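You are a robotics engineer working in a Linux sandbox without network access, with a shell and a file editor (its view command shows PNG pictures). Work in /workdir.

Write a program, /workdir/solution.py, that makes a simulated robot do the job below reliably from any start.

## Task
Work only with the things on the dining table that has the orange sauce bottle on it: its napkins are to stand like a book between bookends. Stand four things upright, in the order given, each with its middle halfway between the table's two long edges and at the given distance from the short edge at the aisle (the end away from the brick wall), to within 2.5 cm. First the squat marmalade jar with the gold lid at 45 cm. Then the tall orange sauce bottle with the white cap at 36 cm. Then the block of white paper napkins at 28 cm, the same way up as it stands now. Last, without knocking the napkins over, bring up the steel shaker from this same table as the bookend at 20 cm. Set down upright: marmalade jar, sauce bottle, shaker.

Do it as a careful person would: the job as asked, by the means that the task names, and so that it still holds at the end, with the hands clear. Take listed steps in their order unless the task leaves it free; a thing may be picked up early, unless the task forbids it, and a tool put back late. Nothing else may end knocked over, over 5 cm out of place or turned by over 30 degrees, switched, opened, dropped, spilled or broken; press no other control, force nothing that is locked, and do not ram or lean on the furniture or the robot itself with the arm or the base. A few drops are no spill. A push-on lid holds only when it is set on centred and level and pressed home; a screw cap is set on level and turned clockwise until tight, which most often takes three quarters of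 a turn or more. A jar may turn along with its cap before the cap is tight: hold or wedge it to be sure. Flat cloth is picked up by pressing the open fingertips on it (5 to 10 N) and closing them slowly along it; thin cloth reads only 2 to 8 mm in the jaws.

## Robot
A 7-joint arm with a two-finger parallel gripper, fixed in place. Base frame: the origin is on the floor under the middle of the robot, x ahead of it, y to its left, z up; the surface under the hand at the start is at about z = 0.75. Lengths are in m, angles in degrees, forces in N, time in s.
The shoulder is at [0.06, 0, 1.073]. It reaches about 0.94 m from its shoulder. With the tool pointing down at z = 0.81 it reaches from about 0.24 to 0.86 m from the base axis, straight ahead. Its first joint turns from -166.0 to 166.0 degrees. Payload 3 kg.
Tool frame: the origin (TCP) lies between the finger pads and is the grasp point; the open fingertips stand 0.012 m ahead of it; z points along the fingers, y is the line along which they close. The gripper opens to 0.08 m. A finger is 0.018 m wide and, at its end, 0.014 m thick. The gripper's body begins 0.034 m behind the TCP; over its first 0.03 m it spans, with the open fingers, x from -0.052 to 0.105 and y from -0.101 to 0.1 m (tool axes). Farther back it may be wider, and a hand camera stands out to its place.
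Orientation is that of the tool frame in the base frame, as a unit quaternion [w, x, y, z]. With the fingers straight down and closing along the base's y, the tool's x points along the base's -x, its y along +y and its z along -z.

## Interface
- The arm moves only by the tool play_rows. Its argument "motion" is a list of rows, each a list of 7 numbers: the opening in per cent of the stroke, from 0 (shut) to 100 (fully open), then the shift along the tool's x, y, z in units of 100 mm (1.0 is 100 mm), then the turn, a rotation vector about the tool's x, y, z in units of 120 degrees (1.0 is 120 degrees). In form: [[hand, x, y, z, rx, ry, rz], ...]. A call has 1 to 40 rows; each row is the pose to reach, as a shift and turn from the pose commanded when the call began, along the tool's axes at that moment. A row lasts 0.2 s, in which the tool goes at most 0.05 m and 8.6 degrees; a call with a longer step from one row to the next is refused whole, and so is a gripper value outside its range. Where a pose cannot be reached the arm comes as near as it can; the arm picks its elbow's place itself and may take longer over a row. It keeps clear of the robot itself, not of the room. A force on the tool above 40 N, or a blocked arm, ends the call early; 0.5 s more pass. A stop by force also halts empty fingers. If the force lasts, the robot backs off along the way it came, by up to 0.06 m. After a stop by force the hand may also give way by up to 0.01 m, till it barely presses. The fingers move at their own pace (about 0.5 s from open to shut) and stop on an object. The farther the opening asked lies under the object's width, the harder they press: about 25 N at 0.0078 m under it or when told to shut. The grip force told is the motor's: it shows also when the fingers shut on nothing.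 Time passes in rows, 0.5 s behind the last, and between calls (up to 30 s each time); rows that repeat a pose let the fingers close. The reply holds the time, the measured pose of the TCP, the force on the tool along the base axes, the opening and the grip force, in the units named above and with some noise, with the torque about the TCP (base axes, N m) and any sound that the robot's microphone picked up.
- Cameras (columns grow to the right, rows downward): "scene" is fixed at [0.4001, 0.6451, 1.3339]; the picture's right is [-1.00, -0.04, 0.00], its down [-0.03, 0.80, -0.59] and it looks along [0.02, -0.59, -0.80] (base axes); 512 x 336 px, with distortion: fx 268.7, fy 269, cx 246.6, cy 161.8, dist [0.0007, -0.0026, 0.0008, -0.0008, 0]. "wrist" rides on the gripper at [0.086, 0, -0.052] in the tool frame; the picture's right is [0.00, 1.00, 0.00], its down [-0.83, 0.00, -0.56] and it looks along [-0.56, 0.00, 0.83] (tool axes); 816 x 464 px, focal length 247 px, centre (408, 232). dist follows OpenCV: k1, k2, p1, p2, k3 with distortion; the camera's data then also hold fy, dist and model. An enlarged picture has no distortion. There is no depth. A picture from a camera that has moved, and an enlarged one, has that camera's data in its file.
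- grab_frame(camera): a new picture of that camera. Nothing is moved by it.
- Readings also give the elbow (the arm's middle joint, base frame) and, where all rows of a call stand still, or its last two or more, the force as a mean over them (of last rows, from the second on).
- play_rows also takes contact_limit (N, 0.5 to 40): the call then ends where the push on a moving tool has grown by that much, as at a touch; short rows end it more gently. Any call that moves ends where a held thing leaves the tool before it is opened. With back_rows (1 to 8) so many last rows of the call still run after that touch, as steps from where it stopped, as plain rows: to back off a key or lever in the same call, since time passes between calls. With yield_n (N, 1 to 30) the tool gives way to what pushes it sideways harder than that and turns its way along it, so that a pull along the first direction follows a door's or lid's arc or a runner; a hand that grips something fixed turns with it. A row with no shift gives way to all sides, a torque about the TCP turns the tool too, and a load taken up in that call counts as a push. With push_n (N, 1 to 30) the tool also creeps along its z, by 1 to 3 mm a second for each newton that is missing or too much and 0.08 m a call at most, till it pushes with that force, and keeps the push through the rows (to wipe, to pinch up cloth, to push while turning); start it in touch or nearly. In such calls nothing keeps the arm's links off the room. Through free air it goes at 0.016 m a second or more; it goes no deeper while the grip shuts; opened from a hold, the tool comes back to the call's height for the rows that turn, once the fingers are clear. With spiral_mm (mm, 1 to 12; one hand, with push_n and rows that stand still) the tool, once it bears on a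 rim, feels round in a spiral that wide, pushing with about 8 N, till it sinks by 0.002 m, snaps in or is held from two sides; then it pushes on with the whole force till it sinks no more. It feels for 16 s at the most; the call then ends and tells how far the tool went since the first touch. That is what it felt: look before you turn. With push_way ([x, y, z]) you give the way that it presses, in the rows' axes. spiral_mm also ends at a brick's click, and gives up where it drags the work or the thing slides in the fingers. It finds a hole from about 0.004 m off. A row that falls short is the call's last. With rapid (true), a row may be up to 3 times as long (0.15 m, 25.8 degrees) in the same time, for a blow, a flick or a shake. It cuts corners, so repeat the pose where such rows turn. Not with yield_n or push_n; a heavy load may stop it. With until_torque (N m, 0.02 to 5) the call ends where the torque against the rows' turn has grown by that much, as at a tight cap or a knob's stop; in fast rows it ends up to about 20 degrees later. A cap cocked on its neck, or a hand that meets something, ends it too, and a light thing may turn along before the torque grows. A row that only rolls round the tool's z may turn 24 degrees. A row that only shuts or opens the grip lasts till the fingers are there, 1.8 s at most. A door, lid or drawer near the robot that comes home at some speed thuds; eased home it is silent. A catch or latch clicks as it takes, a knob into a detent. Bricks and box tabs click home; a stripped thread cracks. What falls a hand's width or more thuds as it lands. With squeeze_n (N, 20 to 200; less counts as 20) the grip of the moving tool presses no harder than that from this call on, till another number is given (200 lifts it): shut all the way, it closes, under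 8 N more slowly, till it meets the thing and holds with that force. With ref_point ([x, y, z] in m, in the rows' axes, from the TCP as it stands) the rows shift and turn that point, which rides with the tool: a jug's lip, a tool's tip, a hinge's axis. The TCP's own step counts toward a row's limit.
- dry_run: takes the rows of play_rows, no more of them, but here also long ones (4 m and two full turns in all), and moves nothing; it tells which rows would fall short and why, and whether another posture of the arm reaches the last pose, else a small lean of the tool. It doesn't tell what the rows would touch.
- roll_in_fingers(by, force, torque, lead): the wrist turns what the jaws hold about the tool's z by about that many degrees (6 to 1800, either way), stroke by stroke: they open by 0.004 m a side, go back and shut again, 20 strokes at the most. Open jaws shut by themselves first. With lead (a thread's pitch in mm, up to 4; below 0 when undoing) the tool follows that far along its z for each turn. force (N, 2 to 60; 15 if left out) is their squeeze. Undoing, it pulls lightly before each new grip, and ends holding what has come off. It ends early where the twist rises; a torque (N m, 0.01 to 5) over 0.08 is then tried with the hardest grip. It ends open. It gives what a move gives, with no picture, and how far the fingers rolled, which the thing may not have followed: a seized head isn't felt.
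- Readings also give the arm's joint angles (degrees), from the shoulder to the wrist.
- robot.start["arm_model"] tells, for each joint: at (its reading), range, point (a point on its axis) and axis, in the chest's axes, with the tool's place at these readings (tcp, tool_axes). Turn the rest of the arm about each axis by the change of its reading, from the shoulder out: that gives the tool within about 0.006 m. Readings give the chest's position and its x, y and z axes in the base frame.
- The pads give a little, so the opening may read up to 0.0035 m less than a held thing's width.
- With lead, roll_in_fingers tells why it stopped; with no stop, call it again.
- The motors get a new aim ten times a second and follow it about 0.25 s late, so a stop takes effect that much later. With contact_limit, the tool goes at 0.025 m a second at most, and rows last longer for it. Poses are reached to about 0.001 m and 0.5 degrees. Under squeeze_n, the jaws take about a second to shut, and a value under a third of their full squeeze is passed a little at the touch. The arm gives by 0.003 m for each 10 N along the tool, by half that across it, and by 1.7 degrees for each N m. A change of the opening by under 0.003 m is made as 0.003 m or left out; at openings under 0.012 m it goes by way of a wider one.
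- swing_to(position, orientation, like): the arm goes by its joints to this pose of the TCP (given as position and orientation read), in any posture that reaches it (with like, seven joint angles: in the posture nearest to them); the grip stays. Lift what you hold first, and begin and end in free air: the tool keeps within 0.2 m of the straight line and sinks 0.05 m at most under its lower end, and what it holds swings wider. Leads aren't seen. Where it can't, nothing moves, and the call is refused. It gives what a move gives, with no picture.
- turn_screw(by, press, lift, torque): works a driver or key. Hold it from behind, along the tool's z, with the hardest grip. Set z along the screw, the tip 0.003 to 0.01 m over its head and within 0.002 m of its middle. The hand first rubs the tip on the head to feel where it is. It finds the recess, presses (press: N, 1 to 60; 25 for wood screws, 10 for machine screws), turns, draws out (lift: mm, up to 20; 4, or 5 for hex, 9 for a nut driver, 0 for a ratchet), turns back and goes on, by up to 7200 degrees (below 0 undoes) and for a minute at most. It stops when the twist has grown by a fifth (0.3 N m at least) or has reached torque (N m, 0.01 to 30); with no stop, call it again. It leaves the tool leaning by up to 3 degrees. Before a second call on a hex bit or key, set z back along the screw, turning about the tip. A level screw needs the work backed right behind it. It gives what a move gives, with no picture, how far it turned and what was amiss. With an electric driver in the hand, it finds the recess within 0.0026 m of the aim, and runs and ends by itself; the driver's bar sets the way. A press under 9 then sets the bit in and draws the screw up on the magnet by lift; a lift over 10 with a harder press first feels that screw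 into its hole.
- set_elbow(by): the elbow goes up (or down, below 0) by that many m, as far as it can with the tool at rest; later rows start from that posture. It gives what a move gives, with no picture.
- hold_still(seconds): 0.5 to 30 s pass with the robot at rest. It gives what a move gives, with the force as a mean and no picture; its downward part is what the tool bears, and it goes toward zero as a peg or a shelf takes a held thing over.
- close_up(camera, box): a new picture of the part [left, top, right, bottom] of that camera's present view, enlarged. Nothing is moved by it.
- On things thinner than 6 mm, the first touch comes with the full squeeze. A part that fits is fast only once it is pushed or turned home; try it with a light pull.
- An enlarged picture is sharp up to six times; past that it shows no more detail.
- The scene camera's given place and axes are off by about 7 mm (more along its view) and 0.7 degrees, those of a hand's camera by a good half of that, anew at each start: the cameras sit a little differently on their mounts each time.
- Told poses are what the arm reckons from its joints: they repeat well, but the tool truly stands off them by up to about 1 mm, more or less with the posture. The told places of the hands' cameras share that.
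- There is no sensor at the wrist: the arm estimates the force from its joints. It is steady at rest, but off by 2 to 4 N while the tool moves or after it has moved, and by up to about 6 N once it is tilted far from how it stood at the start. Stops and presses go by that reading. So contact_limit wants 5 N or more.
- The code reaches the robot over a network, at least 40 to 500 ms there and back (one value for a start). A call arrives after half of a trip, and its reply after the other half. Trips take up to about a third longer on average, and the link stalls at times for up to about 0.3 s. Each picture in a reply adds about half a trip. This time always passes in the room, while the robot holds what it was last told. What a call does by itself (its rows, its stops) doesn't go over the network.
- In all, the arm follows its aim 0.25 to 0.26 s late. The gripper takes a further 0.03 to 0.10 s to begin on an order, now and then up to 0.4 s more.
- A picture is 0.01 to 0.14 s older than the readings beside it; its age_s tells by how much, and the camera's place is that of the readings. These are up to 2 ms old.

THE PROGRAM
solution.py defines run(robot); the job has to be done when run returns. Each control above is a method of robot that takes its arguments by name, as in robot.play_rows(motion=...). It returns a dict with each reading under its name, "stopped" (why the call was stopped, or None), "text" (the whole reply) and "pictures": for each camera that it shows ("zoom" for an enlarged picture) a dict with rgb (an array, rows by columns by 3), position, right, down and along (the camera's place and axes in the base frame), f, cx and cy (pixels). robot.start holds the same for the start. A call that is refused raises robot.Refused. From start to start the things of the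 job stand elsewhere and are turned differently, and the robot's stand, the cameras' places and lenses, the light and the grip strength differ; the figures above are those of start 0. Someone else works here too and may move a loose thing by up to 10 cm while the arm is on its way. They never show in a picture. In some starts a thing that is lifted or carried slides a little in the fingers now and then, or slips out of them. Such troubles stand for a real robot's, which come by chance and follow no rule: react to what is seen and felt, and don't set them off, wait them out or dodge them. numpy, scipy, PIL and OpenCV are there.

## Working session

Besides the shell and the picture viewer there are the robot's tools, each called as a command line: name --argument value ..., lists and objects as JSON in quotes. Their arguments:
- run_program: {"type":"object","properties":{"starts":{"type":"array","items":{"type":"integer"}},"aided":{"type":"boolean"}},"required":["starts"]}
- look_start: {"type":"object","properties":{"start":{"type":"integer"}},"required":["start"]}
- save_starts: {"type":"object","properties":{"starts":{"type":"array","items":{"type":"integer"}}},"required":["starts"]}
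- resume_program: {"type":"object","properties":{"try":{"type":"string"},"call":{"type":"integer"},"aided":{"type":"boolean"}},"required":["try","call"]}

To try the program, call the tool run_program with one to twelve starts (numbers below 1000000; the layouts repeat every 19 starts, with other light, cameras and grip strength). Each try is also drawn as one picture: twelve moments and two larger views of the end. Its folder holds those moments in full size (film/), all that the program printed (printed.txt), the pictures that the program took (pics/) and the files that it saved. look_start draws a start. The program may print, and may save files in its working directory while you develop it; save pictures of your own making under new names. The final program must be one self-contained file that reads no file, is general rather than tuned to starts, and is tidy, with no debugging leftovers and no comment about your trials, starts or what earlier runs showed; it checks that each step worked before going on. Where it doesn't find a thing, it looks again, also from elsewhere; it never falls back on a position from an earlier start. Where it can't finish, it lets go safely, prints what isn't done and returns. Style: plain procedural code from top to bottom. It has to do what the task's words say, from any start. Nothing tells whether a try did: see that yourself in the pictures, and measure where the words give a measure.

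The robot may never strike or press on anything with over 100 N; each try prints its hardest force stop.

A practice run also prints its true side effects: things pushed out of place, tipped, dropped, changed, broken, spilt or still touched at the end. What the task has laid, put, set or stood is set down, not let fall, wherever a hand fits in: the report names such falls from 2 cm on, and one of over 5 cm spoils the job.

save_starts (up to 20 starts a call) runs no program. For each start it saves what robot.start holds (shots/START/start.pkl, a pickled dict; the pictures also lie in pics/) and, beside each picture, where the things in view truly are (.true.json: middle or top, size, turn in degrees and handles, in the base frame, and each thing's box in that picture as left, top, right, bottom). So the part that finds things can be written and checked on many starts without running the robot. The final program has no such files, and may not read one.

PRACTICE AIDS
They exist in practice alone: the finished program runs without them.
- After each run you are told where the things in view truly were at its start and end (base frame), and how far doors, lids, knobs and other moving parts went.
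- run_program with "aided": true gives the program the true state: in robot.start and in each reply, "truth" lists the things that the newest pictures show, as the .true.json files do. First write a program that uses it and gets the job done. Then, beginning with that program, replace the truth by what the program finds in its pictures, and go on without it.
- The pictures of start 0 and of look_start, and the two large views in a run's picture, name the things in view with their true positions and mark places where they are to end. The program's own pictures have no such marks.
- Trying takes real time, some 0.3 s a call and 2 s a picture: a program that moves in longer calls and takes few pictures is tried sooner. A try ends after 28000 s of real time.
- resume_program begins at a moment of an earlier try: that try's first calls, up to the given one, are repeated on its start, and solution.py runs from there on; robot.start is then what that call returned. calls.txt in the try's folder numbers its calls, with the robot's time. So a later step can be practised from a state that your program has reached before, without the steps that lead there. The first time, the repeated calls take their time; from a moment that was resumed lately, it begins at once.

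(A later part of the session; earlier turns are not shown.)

```bash
cd /workdir && cat dev/p_see.py dev/p_find.py
```

```text
# ---------------------------------------------------------------- seeing

def rings(*levels):
    """Corners of a convex part made of level ellipses, each given as height, half length and half width."""
    circle = unit(np.arange(0, 360, 12))
    return np.vstack([np.column_stack([circle * (level[1], level[-1]), np.full(len(circle), level[0])]) for level in levels])


def slab(half_length, half_width, *heights):
    return np.array([(x * half_length, y * half_width, z) for z in heights for x, y in ((-1, -1), (1, -1), (1, 1), (-1, 1))])


def fallen(parts, middle, radius):
    """The parts of a thing that lies on its side, its top pointing along its yaw."""
    return [(colour, corners[:, [2, 0, 1]] + (-middle, 0, radius)) for colour, corners in parts]


SHAPES = {
    "jar": [("gold", rings((0.093, 0.0301), (0.106, 0.029))),
            ("labelled", rings((0.001, 0.0315), (0.01, 0.0365), (0.071, 0.0345), (0.08, 0.031)))],
    "bottle": [("white", rings((0.1815, 0.0203), (0.205, 0.0195))),
               ("orange", rings((0.145, 0.034, 0.022), (0.182, 0.015, 0.017))),
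               ("orange", rings((0.085, 0.04, 0.027), (0.11, 0.042, 0.027), (0.13, 0.04, 0.026), (0.145, 0.034, 0.022))),
               ("orange", rings((0.002, 0.04, 0.025), (0.013, 0.042, 0.027), (0.085, 0.0375, 0.0265)))],
    "napkins": [("white", slab(0.0735, 0.0185, 0.124)), ("grey", slab(0.0735, 0.0185, 0.0, 0.124))],
    "shaker": [("black", rings((0.1075, 0.031), (0.126, 0.0302), (0.132, 0.0215), (0.136, 0.004))),
               ("grey", rings((0.001, 0.0345), (0.026, 0.036), (0.09, 0.024), (0.108, 0.022)))],
}
SHAPES["held napkins"] = [(colour, corners * (1, 0.87, 1)) for colour, corners in SHAPES["napkins"]]
SHAPES["fallen bottle"] = fallen(SHAPES["bottle"], 0.098, 0.026)
SHAPES["fallen shaker"] = fallen(SHAPES["shaker"], 0.065, 0.035)
SHAPES["fallen jar"] = fallen(SHAPES["jar"], 0.052, 0.036)


def placed(points, pose):
    """Points of a thing in the base frame. A pose is x, y, yaw and, for a thing in the air, its lift."""
    xy = pose[:2] + points[..., :1] * unit(pose[2]) + points[..., 1:2] * unit(pose[2] + 90)
    return np.concatenate([xy, points[..., 2:] + TABLE_Z + sum(pose[3:])], -1)


def project(view, points, error=None):
    """Pixels of points, allowing for the way the hand's camera sits on its mount."""
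    local = (points - view["position"]) @ np.array([view["right"], view["down"], view["along"]]).T
    if view["on_hand"]:
        error = arm["mount_error"] if error is None else error
        local = local @ Rotation.from_rotvec(error[3:]).as_matrix().T + error[:3]
    return view["f"] * local[..., :2] / np.maximum(local[..., 2:], 1e-3) + (view["cx"] - 0.5, view["cy"] - 0.5)


def sample(image, pixels):
    """An image's values at these pixels, zero outside it."""
    flat = np.asarray(pixels, np.float32).reshape(-1, 2)
    padded = np.zeros((len(flat) // 1024 + 1, 1024, 2), np.float32)
    padded.reshape(-1, 2)[:len(flat)] = np.clip(flat, -9, 9999)
    values = cv2.remap(image, padded, None, cv2.INTER_LINEAR)
    return values.reshape(-1, *image.shape[2:])[:len(flat)].reshape(pixels.shape[:-1] + image.shape[2:])


def ramp(values, low, high):
    return np.clip((values - low) / (high - low), 0, 1)


def make_view(picture, on_hand):
    """A picture with the part that the gripper hides, its colours against the cloth's, and its edges."""
    view = dict(picture, on_hand=on_hand)
    clear = np.zeros(picture["rgb"].shape[:2], np.uint8)
    clear[3:-3, 3:-3] = 1
    if on_hand:
        position, axes = tool_now()
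        inner = now["grip_width"] / 2
        tip = [(0.012, inner, inner + 0.013), (-0.009, inner, inner + 0.016)]
        root = [(-0.008, inner + 0.005, inner + 0.016), (-0.036, inner + 0.008, inner + 0.028)]
        solids = [[(x, side * y, z) for x in (-0.010, 0.010) for z, *ys in part for y in ys] for side in (-1, 1) for part in (tip, root)]
        solids.append([(x, y, z) for x in (-0.02, 0.02) for y in (-0.1, 0.1) for z in (-0.035, -0.06)])
        for solid in solids:
            hull = cv2.convexHull(project(view, position + np.array(solid) @ axes.T).astype(np.int32))
            cv2.fillConvexPoly(clear, hull, 0)
        clear = cv2.erode(clear, np.ones((11, 11), np.uint8))
    view["clear"] = clear.astype(np.float32)
    tones = np.log(cv2.GaussianBlur(picture["rgb"].astype(np.float32), (0, 0), 0.7) + 15)
    if "pose" in table:
        spots = on_table(*np.meshgrid(np.linspace(0.03, 0.8, 60), np.linspace(-0.32, 0.32, 50))).reshape(-1, 2)
        pixels = project(view, np.column_stack([spots, np.full(len(spots), TABLE_Z)]))
        tones -= np.median(sample(tones, pixels)[sample(view["clear"], pixels) > 0.99], axis=0)
    view["tones"] = tones
    across, down = cv2.Sobel(tones, -1, 1, 0, scale=1 / 8), cv2.Sobel(tones, -1, 0, 1, scale=1 / 8)
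    xx, yy, xy = (cv2.GaussianBlur(product.mean(2), (0, 0), 0.8) for product in (across ** 2, down ** 2, across * down))
    view["edges"] = [np.maximum(0, cos * (xx - yy) + 2 * sin * xy) * view["clear"] / (xx + yy + 0.009 ** 2)
                     for cos, sin in unit(np.arange(8) * 45).tolist()]
    view["spread"] = {}
    red, green, blue = tones.transpose(2, 0, 1)
    warm, hue = red - blue, (red - green) / np.maximum(red - blue, 0.05)
    pale = ramp(np.ptp(tones, axis=2), 0.45, 0.25)
    colours = {"orange": ramp(warm, 0.45, 0.75) * ramp(hue, 0.3, 0.42),
               "gold": ramp(warm + 0.25 * ramp(red, -0.15, 0), 0.3, 0.55) * ramp(hue, 0.45, 0.33),
               "black": ramp(red, -0.5, -0.95) * ramp(warm, 0.6, 0.35),
               "white": pale * ramp(green, -0.75, -0.45),
               "grey": pale * ramp(green, -1.2, -0.8)}
    colours["labelled"] = np.maximum(colours["orange"], 0.5 * colours["white"])
    view["colours"] = {name: (amount * view["clear"]).astype(np.float32) for name, amount in colours.items()}
    return view


def look(robot):
    return make_view(robot.grab_frame(camera="wrist")["pictures"]["wrist"], True)


def silhouettes(name, pose, view):
    """For each part of a thing: its colour, the corners on its outline, their pixels, its distance."""
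    found = []
    for colour, corners in SHAPES[name]:
        points = placed(corners, pose)
        pixels = project(view, points)
        order = cv2.convexHull(pixels.astype(np.float32), returnPoints=False)[:, 0]
        found.append((colour, corners[order], pixels[order], np.linalg.norm(points.mean(0) - view["position"])))
    return found


def covered(pixels, hull, margin):
    sides = np.roll(hull, -1, 0) - hull
    outward = sides[:, ::-1] * (1, -1) / (np.linalg.norm(sides, axis=1, keepdims=True) + 1e-9)
    return ((pixels @ outward.T - (hull * outward).sum(1)).max(1) < margin) & (len(hull) > 2)


def outline(name, pose, view, others=None):
    """Points of a thing (in its own frame) that show as edges, their normals in the picture, and coloured spots."""
    parts = silhouettes(name, pose, view)
    screens = [part for other, place in (others or {}).items() if other in SHAPES for part in silhouettes(other, place, view)]
    points, normals, spots = [], [], []
    for index, (colour, corners, hull, distance) in enumerate(parts):
        sides = np.roll(hull, -1, 0) - hull
        ends = np.cumsum(np.linalg.norm(np.roll(corners, -1, 0) - corners, axis=1))
        marks = np.interp((np.arange(40) + 0.5) / 40 * ends[-1], [0, *ends], np.arange(len(ends) + 1))
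        side = marks.astype(int) % len(ends)
        rim = corners[side] + (np.roll(corners, -1, 0) - corners)[side] * (marks - side)[:, None]
        inner = rim[::2] * 0.7 + corners.mean(0) * 0.3
        rim_pixels, inner_pixels = project(view, placed(rim, pose)), project(view, placed(inner, pose))
        shown, inner_shown = np.ones(len(rim), bool), np.ones(len(inner), bool)
        for k, (other_colour, _, other_hull, other_distance) in enumerate(parts + screens):
            if k != index and (other_distance < distance or k < len(parts) and other_colour == colour):
                shown &= ~covered(rim_pixels, other_hull, 1.0)
                inner_shown &= ~covered(inner_pixels, other_hull, 0.0) | (other_colour == colour and k < len(parts))
        points.append(rim[shown])
        normals.append((sides[side, ::-1] * (1, -1) / (np.linalg.norm(sides[side], axis=1, keepdims=True) + 1e-9))[shown])
        spots.append((colour, inner[inner_shown]))
    return np.vstack(points), np.vstack(normals), spots



def shown(name, pose, view, others):
    """The share of a thing's outline that a view should show."""
    points = outline(name, pose, view, others)[0]
    return sample(view["clear"], project(view, placed(points, pose))).sum() / len(outline(name, pose, view)[0])

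NUDGE = np.diag([0.001, 0.001, 1, 0.001])

def spread_edges(view, radius):
    """For each of eight directions, the strongest edge within so many pixels."""
    if radius not in view["spread"]:
        disc = cv2.getStructuringElement(cv2.MORPH_ELLIPSE, (2 * radius + 1,) * 2)
        view["spread"][radius] = np.array([cv2.dilate(edges, disc) * view["clear"] for edges in view["edges"]])
    return view["spread"][radius]


def match(name, pose, views, shifts=np.zeros((1, 3)), slack=0.001, others=None):
    """How well the views show a thing's edges and colours (0 to 1) at a pose, for each shift of that pose."""
    edge, edge_count, colour, colour_count = np.zeros((4, len(shifts)))
    for view in views:
        points, normals, spots = outline(name, pose, view, others)
        rows, columns = view["clear"].shape
        distance = np.linalg.norm(placed(SHAPES[name][0][1].mean(0), pose) - view["position"])
        edges = spread_edges(view, min(12, int(slack * view["f"] / distance + 1)))
        x, y = np.moveaxis(np.clip(project(view, placed(points, pose) + shifts[:, None]) + 0.5, 0, (columns - 1, rows - 1)).astype(int), -1, 0)
        direction = np.round(np.arctan2(normals[:, 1], normals[:, 0]) * 8 / np.pi).astype(int) % 8
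        edge += edges[direction, y, x].sum(1)
        edge_count += view["clear"][y, x].sum(1)
        for shade, inner in spots:
            pixels = project(view, placed(inner, pose) + shifts[:, None])
            colour += sample(view["colours"][shade], pixels).sum(1)
            colour_count += sample(view["clear"], pixels).sum(1)
    return edge / np.maximum(edge_count, 30) * ramp(colour / np.maximum(colour_count, 10), 0.15, 0.7)


def table_outline(pose):
    """Points on the aisle edge and the long edges in the table's frame, and the way out across each."""
    along, across = np.linspace(0.03, 0.8, 60), np.linspace(-0.31, 0.31, 60)
    points = [(0, v, 0) for v in across] + [(u, side * TABLE_WIDTH / 2, 0) for side in (-1, 1) for u in along]
    return np.array(points), np.repeat([(-1.0, 0, 0), (0, -1, 0), (0, 1, 0)], 60, axis=0)


def edge_marks(name, pose, view, reach, others):
    """Outline points of a thing, with the line in the picture on which each one's edge is found, and a weight."""
    if name == "table":
        points, outward = table_outline(pose)
        sides = project(view, placed(points + 0.002 * outward[:, [1, 0, 2]] * (-1, 1, 0), pose)) - project(view, placed(points, pose))
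        normals = sides[:, ::-1] * (1, -1) / np.linalg.norm(sides, axis=1, keepdims=True)
    else:
        points, normals, _ = outline(name, pose, view, others)
    pixels = project(view, placed(points, pose))
    scale = view["f"] / np.linalg.norm(placed(points, pose) - view["position"], axis=1)
    steps = np.linspace(-1, 1, 41) * (2 + reach * scale[:, None])
    line = pixels[:, None] + steps[..., None] * normals[:, None]
    jump = sum(sample(view["tones"], line + normals[:, None] + k * normals[:, None, ::-1] * (1, -1))
               - sample(view["tones"], line - normals[:, None] + k * normals[:, None, ::-1] * (1, -1)) for k in (-1, 0, 1))
    jump = np.linalg.norm(jump, axis=2) / 3
    peak = (jump >= np.roll(jump, 1, 1)) & (jump >= np.roll(jump, -1, 1))
    peak[:, [0, -1]] = False
    best = np.argmax(peak * np.sqrt(jump) * np.exp(-np.linspace(-1, 1, 41) ** 2), axis=1)
    each = np.arange(len(points))
    weight = peak[each, best] * ramp(jump[each, best], 0.02, 0.12) * (sample(view["clear"], line).min(1) > 0.99)
    keep = weight > 0
    weight /= np.hypot(0.5, 0.0006 * scale)
    return points[keep], normals[keep], (line[each, best] * normals).sum(1)[keep], weight[keep]


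def refine(poses, views, reaches=(0.006, 0.003, 0.002), calibrate=False):
    """Fit the things' outlines to the edges in the views; with calibrate also the hand camera's error."""
    names = list(poses)
    size = len(poses[names[0]])
    count = size * len(names) + 6 * calibrate
    spread = np.array([0.0013, 0.0013, 0.002, 0.0027, 0.0027, 0.0027])
    for reach in reaches:
        slopes, misses = [], []
        for i, name in enumerate(names):
            for view in views:
                points, normals, found, weight = edge_marks(name, poses[name], view, reach, others_than(name, {**places, **poses}))

                def miss(pose=poses[name], error=arm["mount_error"]):
                    return weight * ((project(view, placed(points, pose), error) * normals).sum(1) - found)

                misses.append(miss())
                slopes.append(np.zeros((len(points), count)))
                for k in range(size):
                    slopes[-1][:, size * i + k] = miss(pose=poses[name] + NUDGE[k, :size]) - misses[-1]
                for k in range(6 * calibrate):
                    slopes[-1][:, k - 6] = miss(error=arm["mount_error"] + 0.001 * np.eye(6)[k]) - misses[-1]
        slopes, misses = np.vstack(slopes), np.concatenate(misses)
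        stiffness, pull, change = np.full(count, 0.01), np.zeros(count), np.zeros(count)
        if calibrate:
            stiffness[-6:], pull[-6:] = (0.001 / spread) ** 2, 0.001 * arm["mount_error"] / spread ** 2
        for softness in (16, 8, 4, 2, 1, 1, 1, 1):
            trusted = slopes / (1 + (misses + slopes @ change) ** 2 / softness)[:, None]
            change = -np.linalg.solve(trusted.T @ slopes + np.diag(stiffness), trusted.T @ misses + pull)
        if calibrate:
            arm["mount_error"] = arm["mount_error"] + 0.001 * change[-6:]
        poses = {name: poses[name] + change[size * i:size * (i + 1)] * np.diag(NUDGE)[:size] * ((1, 1, name not in ROUND, 1)[:size])
                 for i, name in enumerate(names)}
    return poses


def candidates(name, views, poses, span, step):
    """For each of these poses the best match within a span round it, the best first."""
    ticks = np.arange(-span, span + step / 2, step)
    shifts = np.array([(x, y, 0) for x in ticks for y in ticks])
    found = []
    for pose in poses:
        scores = match(name, pose, views, shifts, 0.7 * step) * (inside_table(pose + shifts) > 0.01)
        scores = cv2.GaussianBlur(scores.reshape(len(ticks), -1), (3, 3), 0.7)
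        found.append((scores.max(), pose + shifts[scores.argmax()]))
    return [pose for _, pose in sorted(found, key=lambda entry: -entry[0])]


def search_near(name, views, pose, span):
    """The best fit of a thing within a span round a pose. Returns its pose and how well it matches."""
    others = others_than(name)
    turns = [0] if name in ROUND else [-14, -7, 0, 7, 14]
    starts = candidates(name, views, [pose + (0, 0, turn) for turn in turns], span, 0.003)[:3] + [pose]
    fits = [refine({name: start}, views)[name] for start in starts]
    return max(((fit, match(name, fit, views, others=others)[0]) for fit in fits), key=lambda entry: entry[1])


def search_table(name, views):
    centres = on_table(*np.meshgrid(np.arange(0.08, 0.75, 0.15), np.arange(-0.3, 0.31, 0.15))).reshape(-1, 2)
    yaws = [0] if name in ROUND else {"bottle": range(0, 180, 30), "napkins": range(0, 180, 9)}.get(name, range(0, 360, 12))
    poses = [np.array([*centre, table["pose"][2] + yaw]) for centre in centres for yaw in yaws]
    starts = candidates(name, views, poses, 0.075, 0.0075)[:5]
    return max((search_near(name, views, start, 0.021) for start in starts), key=lambda entry: entry[1])


def find_table(views):
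    """Place a pale rectangle of the table's size, with something orange on it, in the views. Returns its match."""
    cell = 0.01
    ticks = np.arange(-1.8, 1.8, cell)
    length, width = round(TABLE_LENGTH / cell), round(TABLE_WIDTH / cell)
    best = (-np.inf,)
    for yaw in np.arange(-90, 90, 1.5):
        points = placed(np.dstack([*np.meshgrid(ticks + 0.6, ticks), np.zeros((len(ticks),) * 2)]), np.array([0, 0, yaw]))
        rising, orange, brick = np.zeros((2,) + points.shape[:2], np.float32), 0, 0
        for view in views:
            pixels = project(view, points)
            seen, tones = sample(view["clear"], pixels), sample(view["tones"], pixels)
            pale = tones.min(2) - np.ptp(tones, axis=2)
            for axis in (0, 1):
                step = np.clip(np.roll(pale, -1, axis) - np.roll(pale, 1, axis), -0.3, 0.3)
                rising[axis] += step * np.roll(seen, -1, axis) * np.roll(seen, 1, axis)
            orange = orange + sample(view["colours"]["orange"], pixels)
            brick = brick + seen * (tones[..., 0] - tones[..., 1] > 0.25)
        long_edges, short_edges = cv2.blur(rising[0], (length, 1)) * length, cv2.blur(rising[1], (1, width)) * width
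        score = (np.roll(long_edges, width // 2, 0) - np.roll(long_edges, -(width // 2), 0)
                 + np.roll(short_edges, length // 2, 1) - np.roll(short_edges, -(length // 2), 1))
        score *= cv2.blur(orange, (length, width)) * length * width > 20
        row, column = np.unravel_index(score.argmax(), score.shape)
        if score[row, column] > best[0]:
            ends = cv2.blur(brick.astype(np.float32), (21, width))[row, np.clip([column - length // 2 - 12, column + length // 2 + 12], 0, len(ticks) - 1)]
            best = (score[row, column], points[row, column, :2], yaw, ends)
    score, middle, yaw, (brick_before, brick_behind) = best
    if brick_before - brick_behind - 0.1 * np.sign(middle @ unit(yaw)) > 0:
        yaw += 180
    table["pose"] = np.array([*(middle - TABLE_LENGTH / 2 * unit(yaw)), yaw])
    return score



def locate_fruit(views):
    """Note where the box of yellow fruit is, so as to keep clear of it."""
    spots = on_table(*np.meshgrid(np.arange(0.02, 0.8, 0.005), np.arange(-0.34, 0.34, 0.005)))
    points = np.dstack([spots, np.full(spots.shape[:2], TABLE_Z + 0.03)])
    yellow, seen = 0, 0
    for view in views:
        free = view["clear"].copy()
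        for name, pose in others_than("fruit").items():
            for _, _, hull, _ in silhouettes(name, pose, view):
                cv2.fillConvexPoly(free, np.clip(hull, -9999, 9999).astype(np.int32), 0)
        pixels = project(view, points)
        yellow, seen = yellow + sample(free * view["colours"]["gold"], pixels), seen + sample(free, pixels)
    share = cv2.blur(yellow / np.maximum(seen, 2), (19, 19))
    if share.max() > 0.15:
        places["fruit"] = np.array([*spots.reshape(-1, 2)[share.argmax()], 0])


def locate(name, views):
    """Look for a thing all over the table, standing or fallen, and note where it is."""
    for shape in (name, "fallen " + name):
        places.pop(shape, None)
    for shape in (name, "fallen " + name):
        if shape in SHAPES:
            pose, score = search_table(shape, views)
            if score > 0.6:
                places[shape] = pose
                return True
    return False


def sag(name, pose, view):
    """How far a held thing is seen to hang below this pose, infinite if it isn't seen there."""
    drops = np.arange(-0.004, 0.04, 0.002)
    shape = "held " + name if "held " + name in SHAPES else name
    scores = np.array([match(shape, pose - (0, 0, 0, drop), [view])[0] for drop in drops])
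    return np.average(drops, weights=np.maximum(0, scores - 0.9 * scores.max())) if scores.max() > 0.35 else np.inf
```

```bash
cd /workdir && cat dev/p_main.py dev/p_debug.py dev/data.py /tmp/t16.py dev/summ.py
```

```text
# ---------------------------------------------------------------- the job

def look_from(robot, outlooks):
    """Pictures from those outlooks (along, across, height, heading, tilt over the table) that the arm reaches."""
    views = []
    for along, across, height, heading, tilt in outlooks:
        stance = np.array([*on_table(along, across), height, table["pose"][2] + heading, tilt])
        if postures(stance)[1][0]:
            travel(robot, stance)
            views.append(look(robot))
    if not views:
        raise Trouble("the table is out of reach")
    return views


def survey(robot):
    """Find all the things anew; the first time, also fit the table and the hand camera's error."""
    views = look_from(robot, OUTLOOKS)
    if "measured" not in table:
        table["pose"] = refine({"table": table["pose"]}, views, (0.03, 0.015, 0.008))["table"]
    places.clear()
    missing = [name for name in GOALS if not locate(name, views)]
    if missing:
        more = look_from(robot, FURTHER_OUTLOOKS)
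        missing = [name for name in missing if not any(locate(name, some) for some in (views + more, more, views))]
        views += more
    if missing:
        raise Trouble(f"the {missing[0]} cannot be found")
    if "measured" not in table:
        places.update(refine(places, views, (0.005, 0.003, 0.003, 0.002), calibrate=True))
        table.update(pose=refine({"table": table["pose"]}, views, (0.008, 0.008))["table"], measured=True)
    locate_fruit(views)


def first_survey(robot):
    """Find the table with the sauce bottle and the things on it, looking round farther as long as that fails."""
    views = [make_view(picture, camera == "wrist") for camera, picture in robot.start["pictures"].items()]
    x, y, _, heading, _ = stance_now()
    for turn in (0, 90, -90, 180):
        try:
            table.clear()
            travel(robot, np.array([x, y, 0.42, heading + turn, 15]))
            views.append(look(robot))
            find_table(views)
            survey(robot)
            return
        except Trouble as trouble:
            print(f"Looking again: {trouble}.")
    raise Trouble("the table with the four things on it cannot be found")


def check_others(name, view, wary):
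    """Make sure that the other things are in their places, as far as this view shows them."""
    for other in GOALS:
        if wary and other != name and other in places and shown(other, places[other], view, others_than(other)) > 0.55:
            if match(other, places[other], [view], slack=0.002, others=others_than(other))[0] < 0.45:
                raise Trouble(f"the {other} is not where it was")


def observe(robot, name, wary):
    """Correct a thing's place by a look from where the hand is. Returns how far off it was."""
    view = look(robot)
    pose, score = search_near(name, [view], places[name], 0.09)
    shift = np.linalg.norm((pose - places[name]) * (1, 1, 0.001))
    if score < (0.4 if shift < 0.005 else 0.65):
        raise Trouble(f"the {name} is not where it was")
    places[name] = pose
    check_others(name, view, wary)
    return shift


def grips(name):
    return now["grip_force"] > 5 and abs(now["grip_width"] - HOLDS[name].width) < 0.003


def in_jaws(name, angle, level):
    """The pose, with its lift, of a thing that was gripped with the TCP at this level and has not slid."""
    x, y, height, heading, _ = stance_now()
    return np.array([*((x, y) + HOLDS[name].offset * unit(heading)), heading - angle, height - level])


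def carry(robot, name, angle, path, wary):
    """Lift the gripped thing and take it along the path in short legs. Returns whether it arrived firm in the jaws."""
    level = path[0, 2]
    usual = np.clip(sag(name, in_jaws(name, angle, level), look(robot)), -0.004, 0.008)
    stopped = glide(robot, raised(path[0], CARRY), 0.025)
    rows = eased(raised(path, CARRY), 0.025)
    for leg in np.array_split(rows, len(rows) // 6 + 1):
        if stopped or not grips(name):
            return False
        view = look(robot)
        places[name] = in_jaws(name, angle, level)
        if sag(name, places[name], view) > usual + 0.011:
            return False
        check_others(name, view, wary)
        stopped = follow(robot, leg, contact_limit=7)
    return not stopped and grips(name)


def set_down(robot, name, angle, level):
    """Lower the held thing till it stands. Returns whether it stayed in the jaws that long."""
    for limit in (6, 9):
        if not grips(name):
            return False
        stance = stance_now()
        glide(robot, raised(stance, level - 0.004 - stance[2]), 0.012, contact_limit=limit)
        pose = in_jaws(name, angle, level)
        if pose[3] < 0.004 or pose[3] - sag(name, pose, look(robot)) < 0.006:
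            break
    return grips(name)


def let_go(robot):
    """Open the fingers where they are and draw them up, clear of what they held."""
    if now["opening"] < STROKE:
        if now["grip_force"] < 5:
            glide(robot, raised(stance_now(), 0.02), 0.05)
        set_fingers(robot, min(STROKE, now["grip_width"] + 0.026))
    if stance_now()[2] < TRAVEL_HEIGHT - 0.01:
        glide(robot, raised(stance_now(), HOVER), 0.06)
    set_fingers(robot, STROKE)


def move(robot, name, plan, wary):
    """Take a thing to where the plan ends. Returns early, with its place up to date, if that has to be planned anew."""
    angle, tilt, end = plan
    travel(robot, holding(name, places[name], angle, tilt)[0])
    if observe(robot, name, wary) > 0.01:
        return
    if glide(robot, raised(holding(name, places[name], angle, tilt)[0], HOVER)):
        raise Trouble(f"the hand met something over the {name}")
    if observe(robot, name, wary) > 0.01:
        return
    path = plan_carry(name, places[name], end, angle, tilt, others_than(name))
    if path is None:
        return
    now["opening"] = release_opening(name)
    glide(robot, raised(path[0], HOVER))
    if glide(robot, path[0], 0.025, contact_limit=7):
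        raise Trouble(f"the fingers met something on their way round the {name}")
    if match(name, places[name], [look(robot)], slack=0.002)[0] < 0.45:
        raise Trouble(f"the {name} is not between the fingers")
    set_fingers(robot, HOLDS[name].width - 0.005)
    if not grips(name):
        raise Trouble(f"the jaws missed the {name}")
    stood.discard(name)
    try:
        if not carry(robot, name, angle, path, wary):
            print(f"Carrying the {name} is broken off.")
    finally:
        gently = set_down(robot, name, angle, path[0, 2])
    places[name] = in_jaws(name, angle, path[0, 2])[:3]
    let_go(robot)
    observe(robot, name, wary)
    if gently and off_goal(name) < 0.007:
        stood.add(name)


def off_goal(name):
    """How far a thing is from its goal, each degree that the napkins stand askew counting as a millimetre."""
    askew = 0.001 * wrap(places[name][2] - table["pose"][2] - 90, 180) * (name == "napkins")
    return np.linalg.norm([*(places[name][:2] - goal(name)), askew])


def done(name):
    return name in stood and name in places and off_goal(name) < 0.013


def arrange(robot):
    """Bring the first thing that is not yet in place there, over and over, till a fresh survey finds all in place."""
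    made_way_for, troubles, stale = {}, 0, False
    for _ in range(50):
        try:
            if stale:
                survey(robot)
            waiting = [name for name in GOALS if not done(name) and (name not in made_way_for or done(made_way_for[name]))]
            if stale and not waiting:
                return
            stale = not waiting
            if waiting:
                name = waiting[0]
                if name not in places:
                    raise Trouble(f"the {name} has fallen over")
                plan = plan_move(name, goal(name))
                if plan is None:
                    neighbour, plan = plan_room(name)
                    made_way_for[neighbour], name = name, neighbour
                move(robot, name, plan, troubles < 4)
        except Trouble as trouble:
            troubles, stale = troubles + 1, True
            if troubles > 8:
                raise
            print(f"Looking again: {trouble}.")
            let_go(robot)
    raise Trouble("too many attempts")


def run(robot):
    read_arm(robot.start)
    try:
        first_survey(robot)
        arrange(robot)
    except (Trouble, robot.Refused) as trouble:
        print(f"Giving up: {trouble}.")
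        let_go(robot)
    rise(robot)
    for name in GOALS:
        if done(name):
            along, across = table_coordinates(places[name])
            print(f"Done: {name} at {100 * (along + CLOTH_HANG):.1f} cm, {100 * abs(across):.1f} cm off the middle line.")
        else:
            print(f"Not done: {name} at {100 * GOALS[name]:.0f} cm.")


# ---- development logging
import pickle, sys, time
LOG = []; OUT = []
NAMES = {"orange marmalade jar": "jar", "burger sauce bottle": "bottle", "paper napkins": "napkins", "oregano shaker": "shaker", "fruit box": "fruit"}
TRUTH = {}
def _note(*a): OUT.append('%5.0f ' % now.get('time', 0) + ' '.join(str(x) for x in a))
def print(*a): _note('PRINT', *a, '#%d' % (len(LOG) - 1))
def _st(): return {k: now[k] for k in ("position", "orientation", "grip_width", "time")}
def _truth(r):
    for t in r.get('truth') or []:
        if t['name'] in NAMES: TRUTH[NAMES[t['name']]] = t
def _tr(name):
    t = TRUTH.get(name)
    if not t: return ''
    s = stance_now()
    return '| true foot %.0f tilt %d off %s' % (1000 * (t['foot_top_z'][0] - .75), t['tilt'], (1000 * (np.array(t['centre'][:2]) - s[:2] - HOLDS[name].offset * unit(s[3]))).round())
class _Robot:
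    def __init__(self, robot): self.robot = robot; self.n = 0
    def __getattr__(self, key):
        value = getattr(self.robot, key)
        if key in ('start', 'Refused'): return value
        def call(**kw):
            r = value(**kw); self.n += 1; _truth(r)
            if key == 'grab_frame':
                tag = '/'.join(sys._getframe(k).f_code.co_name for k in (2, 3))
                LOG.append((tag, _st(), r['pictures'][kw['camera']], r.get('truth') or [], self.n))
            elif r['stopped']: _note('  call', self.n, 'STOP', r['stopped'][:60], r['contact_force'], 'h %.3f w %.4f' % (r['position'][2] - .75, r['grip_width']))
            return r
        return call
def _wrap(name, tell):
    inner = globals()[name]
    def outer(*a, **k):
        r = inner(*a, **k); tell(r, *a, **k); return r
    globals()[name] = outer
def _err(n, p):
    t = TRUTH.get(n)
    return '' if not t else 'err %s' % (1000 * (p[:2] - t['centre'][:2])).round()
_wrap('sag', lambda r, name, pose, view: _note('   clr', len(LOG) - 1, name, 'sag %.0f lift %.0f w %.1f g %.0f' % (1000 * r, 1000 * pose[3], 1000 * now['grip_width'], now['grip_force']), now['contact_force'], _tr(name)))
_wrap('observe', lambda r, robot, name, wary: _note('  obs', len(LOG) - 1, 'c%d' % robot.n, name, 'shift %.0f' % (1000 * r), _err(name, places[name]), np.round(table_coordinates(places[name]), 3)))
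_wrap('search_table', lambda r, name, *a: _note('  search', name, '%.2f' % r[1], _err(name, r[0])))
_wrap('search_near', lambda r, name, views, pose, *a: r[1] < 0.7 and len(views) == 1 and _note('  near', len(LOG) - 1, name, '%.2f' % r[1], _err(name, r[0])))
_wrap('locate_fruit', lambda r, *a: _note('  fruit', 'fruit' in places and (np.round(table_coordinates(places['fruit']), 3), _err('fruit', places['fruit'])), 'table', table['pose'].round(4), 'mount', (1000 * arm['mount_error']).round(1)))
_wrap('find_table', lambda r, *a: _note('table %.0f' % r, table['pose'].round(3)))
_move = move
def move(robot, name, plan, wary):
    _note('MOVE', name, 'hd %.0f tilt %.0f' % ((places[name][2] + plan[0] - table['pose'][2]) % 360, plan[1]), np.round(table_coordinates(places[name]), 3), '->', np.round(table_coordinates(plan[2]), 3))
    _move(robot, name, plan, wary)
_run = run
def run(robot):
    np.set_printoptions(suppress=True, linewidth=200)
    now.update(robot.start); _truth(robot.start)
    for c in robot.start['pictures']: LOG.append(("start " + c, _st(), robot.start["pictures"][c], robot.start.get("truth") or [], 0))
    try: _run(_Robot(robot))
    finally:
        for l in LOG: l[2]['rgb'] = cv2.imencode('.png', l[2]['rgb'])[1]
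        pickle.dump(LOG, open('log.pkl', 'wb')); open('out.txt', 'w').write('\n'.join(OUT) + '\n')
import pickle,glob,json,time,sys,os
src=''.join(open('/workdir/dev/'+f).read() for f in ('p_head.py','p_arm.py','p_plan.py','p_see.py','p_find.py') if os.path.exists('/workdir/dev/'+f))
exec(src)
np.set_printoptions(suppress=True,precision=4,linewidth=200)
NAMES={"orange marmalade jar":"jar","burger sauce bottle":"bottle","paper napkins":"napkins","oregano shaker":"shaker","fruit box":"fruit"}
def load(run):
    L=pickle.load(open(f'/workdir/runs/{run}/log.pkl','rb'))
    for l in L:
        if l[2]['rgb'].ndim<3: l[2]['rgb']=cv2.imdecode(l[2]['rgb'],1)
    read_arm(pickle.load(open('/workdir/shots/%d/start.pkl'%(int(run.split('start')[1])%19),'rb'))); arm['mount_error']=np.zeros(6)
    tb=[t for l in L for t in l[3] if t['name']=='second dining table'][0]
    table['pose']=np.array([*(np.array(tb["top"][:2])-0.605*unit(tb["yaw"])),tb["yaw"]])
    return L
def view_of(l):
    now.update(l[1]); return make_view(l[2],'scene' not in l[0])
def truth_of(l):
    return {NAMES[t['name']]:np.array([*t['centre'][:2],t['yaw'],t['centre'][2]-0.75-{'jar':.0513,'bottle':.0978,'napkins':.062,'shaker':.065,'fruit':.03}[NAMES[t['name']]]]) for t in l[3] if t['name'] in NAMES and t['tilt']<4}
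def draw(view,things,k=2):
    im=cv2.resize(view['rgb'][:,:,::-1],None,fx=k,fy=k,interpolation=cv2.INTER_CUBIC)
    for c in cv2.findContours(view['clear'].astype(np.uint8),cv2.RETR_LIST,cv2.CHAIN_APPROX_SIMPLE)[0]: cv2.polylines(im,[c*k],True,(0,255,0),1)
    for n,p in things.items():
        if n not in SHAPES: continue
        pts,nr,spots=outline(n,p,view,{o:q for o,q in things.items() if o!=n})
        for x,y in project(view,placed(pts,p)): cv2.circle(im,(int((x+.5)*k),int((y+.5)*k)),1,(255,0,0),-1)
    return im
def grid(ims,cols):
    ims=list(ims)
    while len(ims)%cols: ims.append(0*ims[0])
    return np.vstack([np.hstack(ims[i:i+cols]) for i in range(0,len(ims),cols)])
exec(open('/workdir/dev/data.py').read())
import re
ims=[]
for a in sys.argv[1:]:
    run,idx=a.split(':'); L=load(run); out=open(f'/workdir/runs/{run}/out.txt').read()
    arm['mount_error']=np.array(re.search(r'mount \[(.*)\]',out)[1].split(),float)*1e-3
    for i in map(int,idx.split(',')):
        l=L[i]; T={n:(p if abs(p[3])>0.004 else p[:3]) for n,p in truth_of(l).items()}
        v=view_of(l); im=draw(v,T,1); cv2.putText(im,'%s %d'%(run,i),(20,30),0,0.6,(0,0,255),2); ims.append(im)
        print(run,i,{n:round(float(match(n,p,[v])[0]),2) for n,p in T.items() if n in SHAPES})
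cv2.imwrite('/tmp/v.png',grid(ims,2))
import pickle,glob,sys,re,numpy as np
NAMES={"orange marmalade jar":"jar","burger sauce bottle":"bottle","paper napkins":"napkins","oregano shaker":"shaker"}
MARK={'jar':-0.177,'bottle':-0.267,'napkins':-0.3465,'shaker':-0.427}
for d in sorted(glob.glob('/workdir/runs/%s_start*'%sys.argv[1]),key=lambda d:int(d.split('start')[1])):
    try: L=pickle.load(open(d+'/log.pkl','rb')); out=open(d+'/out.txt').read().split('\n')
    except Exception as e: print(d,e); continue
    T={}; tilt={}
    for l in L:
        for t in l[3]:
            T[NAMES.get(t['name'],t['name'])]=t
            if t['name'] in NAMES: tilt[NAMES[t['name']]]=max(tilt.get(NAMES[t['name']],0),t['tilt'])
    s=''
    if 'second dining table' in T:
        tb=T['second dining table']; a=np.radians(tb['yaw']); R=np.array([[np.cos(a),np.sin(a)],[-np.sin(a),np.cos(a)]])
        for n in MARK:
            u,v=R@(np.array(T[n]['centre'][:2])-tb['top'][:2]); s+='%s%+3.0f%+3.0f t%d/%d '%(n[0],1000*(u-MARK[n]),1000*v,T[n]['tilt'],tilt[n])
    ev=[]; prev=''
    for o in out:
        if 'clr' in o or 'left the tool' in o: prev=o
        if 'broken off' in o:
            m=re.search(r'lift (-?\d+).*true foot (-?\d+) tilt (\d+)',prev)
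            ev.append(o.split('Carrying the ')[1][0]+(':out' if 'left the tool' in prev else ':%s' % ('%d/%s'%(int(m[1])-int(m[2]),m[3]) if m else '?')))
        elif 'PRINT' in o and 'Done:' not in o or 'STRAYED' in o: ev.append('['+o[6:].replace('PRINT ','').replace('Looking again: ','')+']')
        elif ' obs ' in o and int(re.search(r'shift (\d+)',o)[1])>25: ev.append('shift:'+o.split()[4][0]+re.search(r'shift (\d+)',o)[1])
    print(d.split('start')[1],'L%d'%(int(d.split('start')[1])%19),s,'T'+out[-2].split()[0],'M%d'%sum('MOVE' in o for o in out),' '.join(ev))
```

```bash
cd /workdir && head -30 runs/009_start34/out.txt; echo; head -50 runs/009_start42/out.txt; python /tmp/t16.py 009_start34:3,4,5 009_start42:3,4,5
```

```text
    4 table 140 [ 0.364  0.18  45.   ]
   25   search jar 0.80 err [ 2. -3.]
   25   search bottle 0.68 err [ 3. -2.]
   25   search napkins 0.71 err [ 4. -0.]
   25   search shaker 0.74 err [ 4. -0.]
   25   fruit (array([0.49 , 0.245]), 'err [ 4. 12.]') table [ 0.3469  0.178  45.0015] mount [-1.8  1.7 -2.7 -2.  -3.4  2.5]
   25 MOVE jar hd 330 tilt 15 [ 0.399 -0.023] -> [0.44 0.  ]
   46   obs 6 c11 jar shift 4 err [-3.  0.] [ 0.399 -0.019]
   50   obs 7 c13 jar shift 3 err [-1.  1.] [ 0.401 -0.021]
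   59    clr 9 jar sag 1 lift -0 w 60.4 g 26 [0.5, -1.9, -1.0] | true foot 0 tilt 0 off [ 1. -1.]
   63    clr 10 jar sag 1 lift 31 w 60.4 g 26 [0.6, -0.9, -6.6] | true foot 31 tilt 1 off [ 0. -1.]
   66    clr 11 jar sag -0 lift 29 w 60.4 g 26 [1.3, -1.2, -3.7] | true foot 30 tilt 0 off [1. 0.]
   66   call 23 STOP stopped in row 4: the force on the tool changed by as much a [0.6, -0.5, -0.1] h 0.130 w 0.0558
   67 PRINT Carrying the jar is broken off. #11
   75   obs 12 c28 jar shift 4 err [-1.  1.] [ 0.424 -0.013]
   75 MOVE jar hd 330 tilt 15 [ 0.424 -0.013] -> [0.44 0.  ]
   81   obs 13 c31 jar shift 3 err [-4.  0.] [ 0.421 -0.012]
   84   obs 14 c33 jar shift 3 err [-1.  0.] [ 0.423 -0.014]
   93    clr 16 jar sag 2 lift -0 w 61.1 g 26 [1.3, -0.8, 2.1] | true foot 0 tilt 0 off [1. 0.]
   96    clr 17 jar sag 1 lift 30 w 60.7 g 26 [0.9, 1.3, -6.0] | true foot 30 tilt 0 off [0. 0.]
   98    clr 18 jar sag 2 lift 29 w 60.7 g 26 [-1.1, -1.7, -5.2] | true foot 29 tilt 0 off [ 0. -0.]
  100   call 44 STOP stopped in row 17: the force on the tool changed by as much  [-1.0, -1.4, -1.8] h 0.097 w 0.0607
  110   obs 19 c48 jar shift 1 err [-1.  1.] [0.441 0.   ]
  110 MOVE bottle hd 195 tilt 0 [ 0.09 -0.01] -> [0.35 0.  ]
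  118   obs 20 c51 bottle shift 13 err [ 0. -1.] [ 0.09  -0.009]
  118 MOVE bottle hd 182 tilt 0 [ 0.09  -0.009] -> [0.35 0.  ]
  120   obs 21 c53 bottle shift 4 err [-0. -1.] [ 0.09  -0.009]
  123   obs 22 c55 bottle shift 2 err [-0. -1.] [ 0.09  -0.009]
  132    clr 24 bottle sag -1 lift 0 w 39.9 g 25 [-0.5, -1.5, 3.3] | true foot 0 tilt 0 off [1. 1.]
  135    clr 25 bottle sag 1 lift 30 w 39.6 g 24 [0.4, -1.0, -6.3] | true foot 28 tilt 0 off [ 2. -0.]

    4 table 161 [ 0.329  0.173 45.   ]
   23   search jar 0.78 err [2. 4.]
   23   search bottle 0.72 err [-5. -2.]
   23   search napkins 0.68 err [-5.  8.]
   23   search shaker 0.74 err [-10.   2.]
   23   fruit (array([0.51, 0.24]), 'err [ 8. 17.]') table [ 0.3309  0.1739 44.7486] mount [ 2.6 -3.5  4.1  4.   1.7 -2.3]
   23 MOVE jar hd 225 tilt 0 [ 0.383 -0.069] -> [0.44 0.  ]
   42 PRINT Looking again: the napkins is not where it was. #6
   54   search jar 0.89 err [3. 1.]
   54   search bottle 0.88 err [-2. -1.]
   54   search napkins 0.86 err [-2.  3.]
   54   search shaker 0.88 err [-6.  4.]
   54   fruit (array([0.51, 0.24]), 'err [ 8. 17.]') table [ 0.3309  0.1739 44.7486] mount [ 2.6 -3.5  4.1  4.   1.7 -2.3]
   54 MOVE jar hd 225 tilt 0 [ 0.382 -0.069] -> [0.44 0.  ]
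   71   obs 10 c20 jar shift 6 err [-1. -3.] [ 0.377 -0.069]
   74 PRINT Looking again: the napkins is not where it was. #11
   91   search jar 0.89 err [3. 1.]
   91   search bottle 0.88 err [-3. -1.]
   91   search napkins 0.85 err [-3.  3.]
   91   search shaker 0.88 err [-6.  4.]
   91   fruit (array([0.51, 0.24]), 'err [ 8. 17.]') table [ 0.3309  0.1739 44.7486] mount [ 2.6 -3.5  4.1  4.   1.7 -2.3]
   91 MOVE jar hd 225 tilt 0 [ 0.382 -0.069] -> [0.44 0.  ]
  107   obs 15 c33 jar shift 6 err [-2. -3.] [ 0.377 -0.068]
  110 PRINT Looking again: the napkins is not where it was. #16
  127   search jar 0.89 err [3. 1.]
  127   search bottle 0.89 err [-3. -1.]
  127   search napkins 0.85 err [-3.  3.]
  127   search shaker 0.89 err [-6.  4.]
  127   fruit (array([0.51, 0.24]), 'err [ 8. 17.]') table [ 0.3309  0.1739 44.7486] mount [ 2.6 -3.5  4.1  4.   1.7 -2.3]
  127 MOVE jar hd 225 tilt 0 [ 0.382 -0.069] -> [0.44 0.  ]
  143   obs 20 c46 jar shift 6 err [-1. -3.] [ 0.377 -0.069]
  146 PRINT Looking again: the napkins is not where it was. #21
  163   search jar 0.90 err [3. 1.]
  163   search bottle 0.88 err [-3. -1.]
  163   search napkins 0.86 err [-2.  3.]
  163   search shaker 0.88 err [-6.  4.]
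  163   fruit (array([0.51, 0.24]), 'err [ 8. 17.]') table [ 0.3309  0.1739 44.7486] mount [ 2.6 -3.5  4.1  4.   1.7 -2.3]
  163 MOVE jar hd 225 tilt 0 [ 0.382 -0.069] -> [0.44 0.  ]
  179   obs 25 c59 jar shift 6 err [-1. -3.] [ 0.377 -0.068]
  182   obs 26 c61 jar shift 2 err [ 0. -3.] [ 0.377 -0.07 ]
  191    clr 28 jar sag -2 lift -0 w 60.7 g 21 [-0.4, -0.7, -2.1] | true foot 0 tilt 0 off [-0.  3.]
  194    clr 29 jar sag -2 lift 30 w 60.5 g 21 [0.1, -0.6, -8.4] | true foot 30 tilt 0 off [-0.  3.]
  197    clr 30 jar sag -2 lift 29 w 60.5 g 21 [1.1, -1.8, -5.3] | true foot 29 tilt 1 off [-0.  3.]
  199    clr 31 jar sag -2 lift 30 w 60.5 g 21 [0.7, -0.3, -6.2] | true foot 30 tilt 0 off [-0.  3.]
  201    clr 32 jar sag -2 lift 30 w 60.5 g 21 [0.9, -0.6, -6.7] | true foot 30 tilt 0 off [-0.  4.]
  203   call 76 STOP stopped in row 18: the force on the tool changed by as much  [-0.2, 0.7, -5.1] h 0.097 w 0.0605
  213   obs 33 c80 jar shift 0 err [ 1. -3.] [ 0.44 -0.  ]
  213 MOVE bottle hd 172 tilt 0 [ 0.182 -0.027] -> [ 0.35 -0.  ]
  220   obs 34 c83 bottle shift 8 err [-4. -1.] [ 0.181 -0.027]
  222   obs 35 c85 bottle shift 3 err [-2. -1.] [ 0.182 -0.028]
009_start34 3 {'jar': 0.85, 'bottle': 0.87, 'napkins': 0.97, 'shaker': 0.92}
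009_start34 4 {'jar': 0.83, 'bottle': 0.77, 'napkins': 0.85, 'shaker': 0.89}
009_start34 5 {'jar': 0.88, 'bottle': 0.61, 'napkins': 0.86, 'shaker': 0.89}
009_start42 3 {'jar': 0.89, 'bottle': 0.91, 'napkins': 0.83, 'shaker': 0.73}
009_start42 4 {'jar': 0.86, 'bottle': 0.87, 'napkins': 0.8, 'shaker': 0.95}
009_start42 5 {'jar': 0.87, 'bottle': 0.82, 'napkins': 0.83, 'shaker': 0.65}
```

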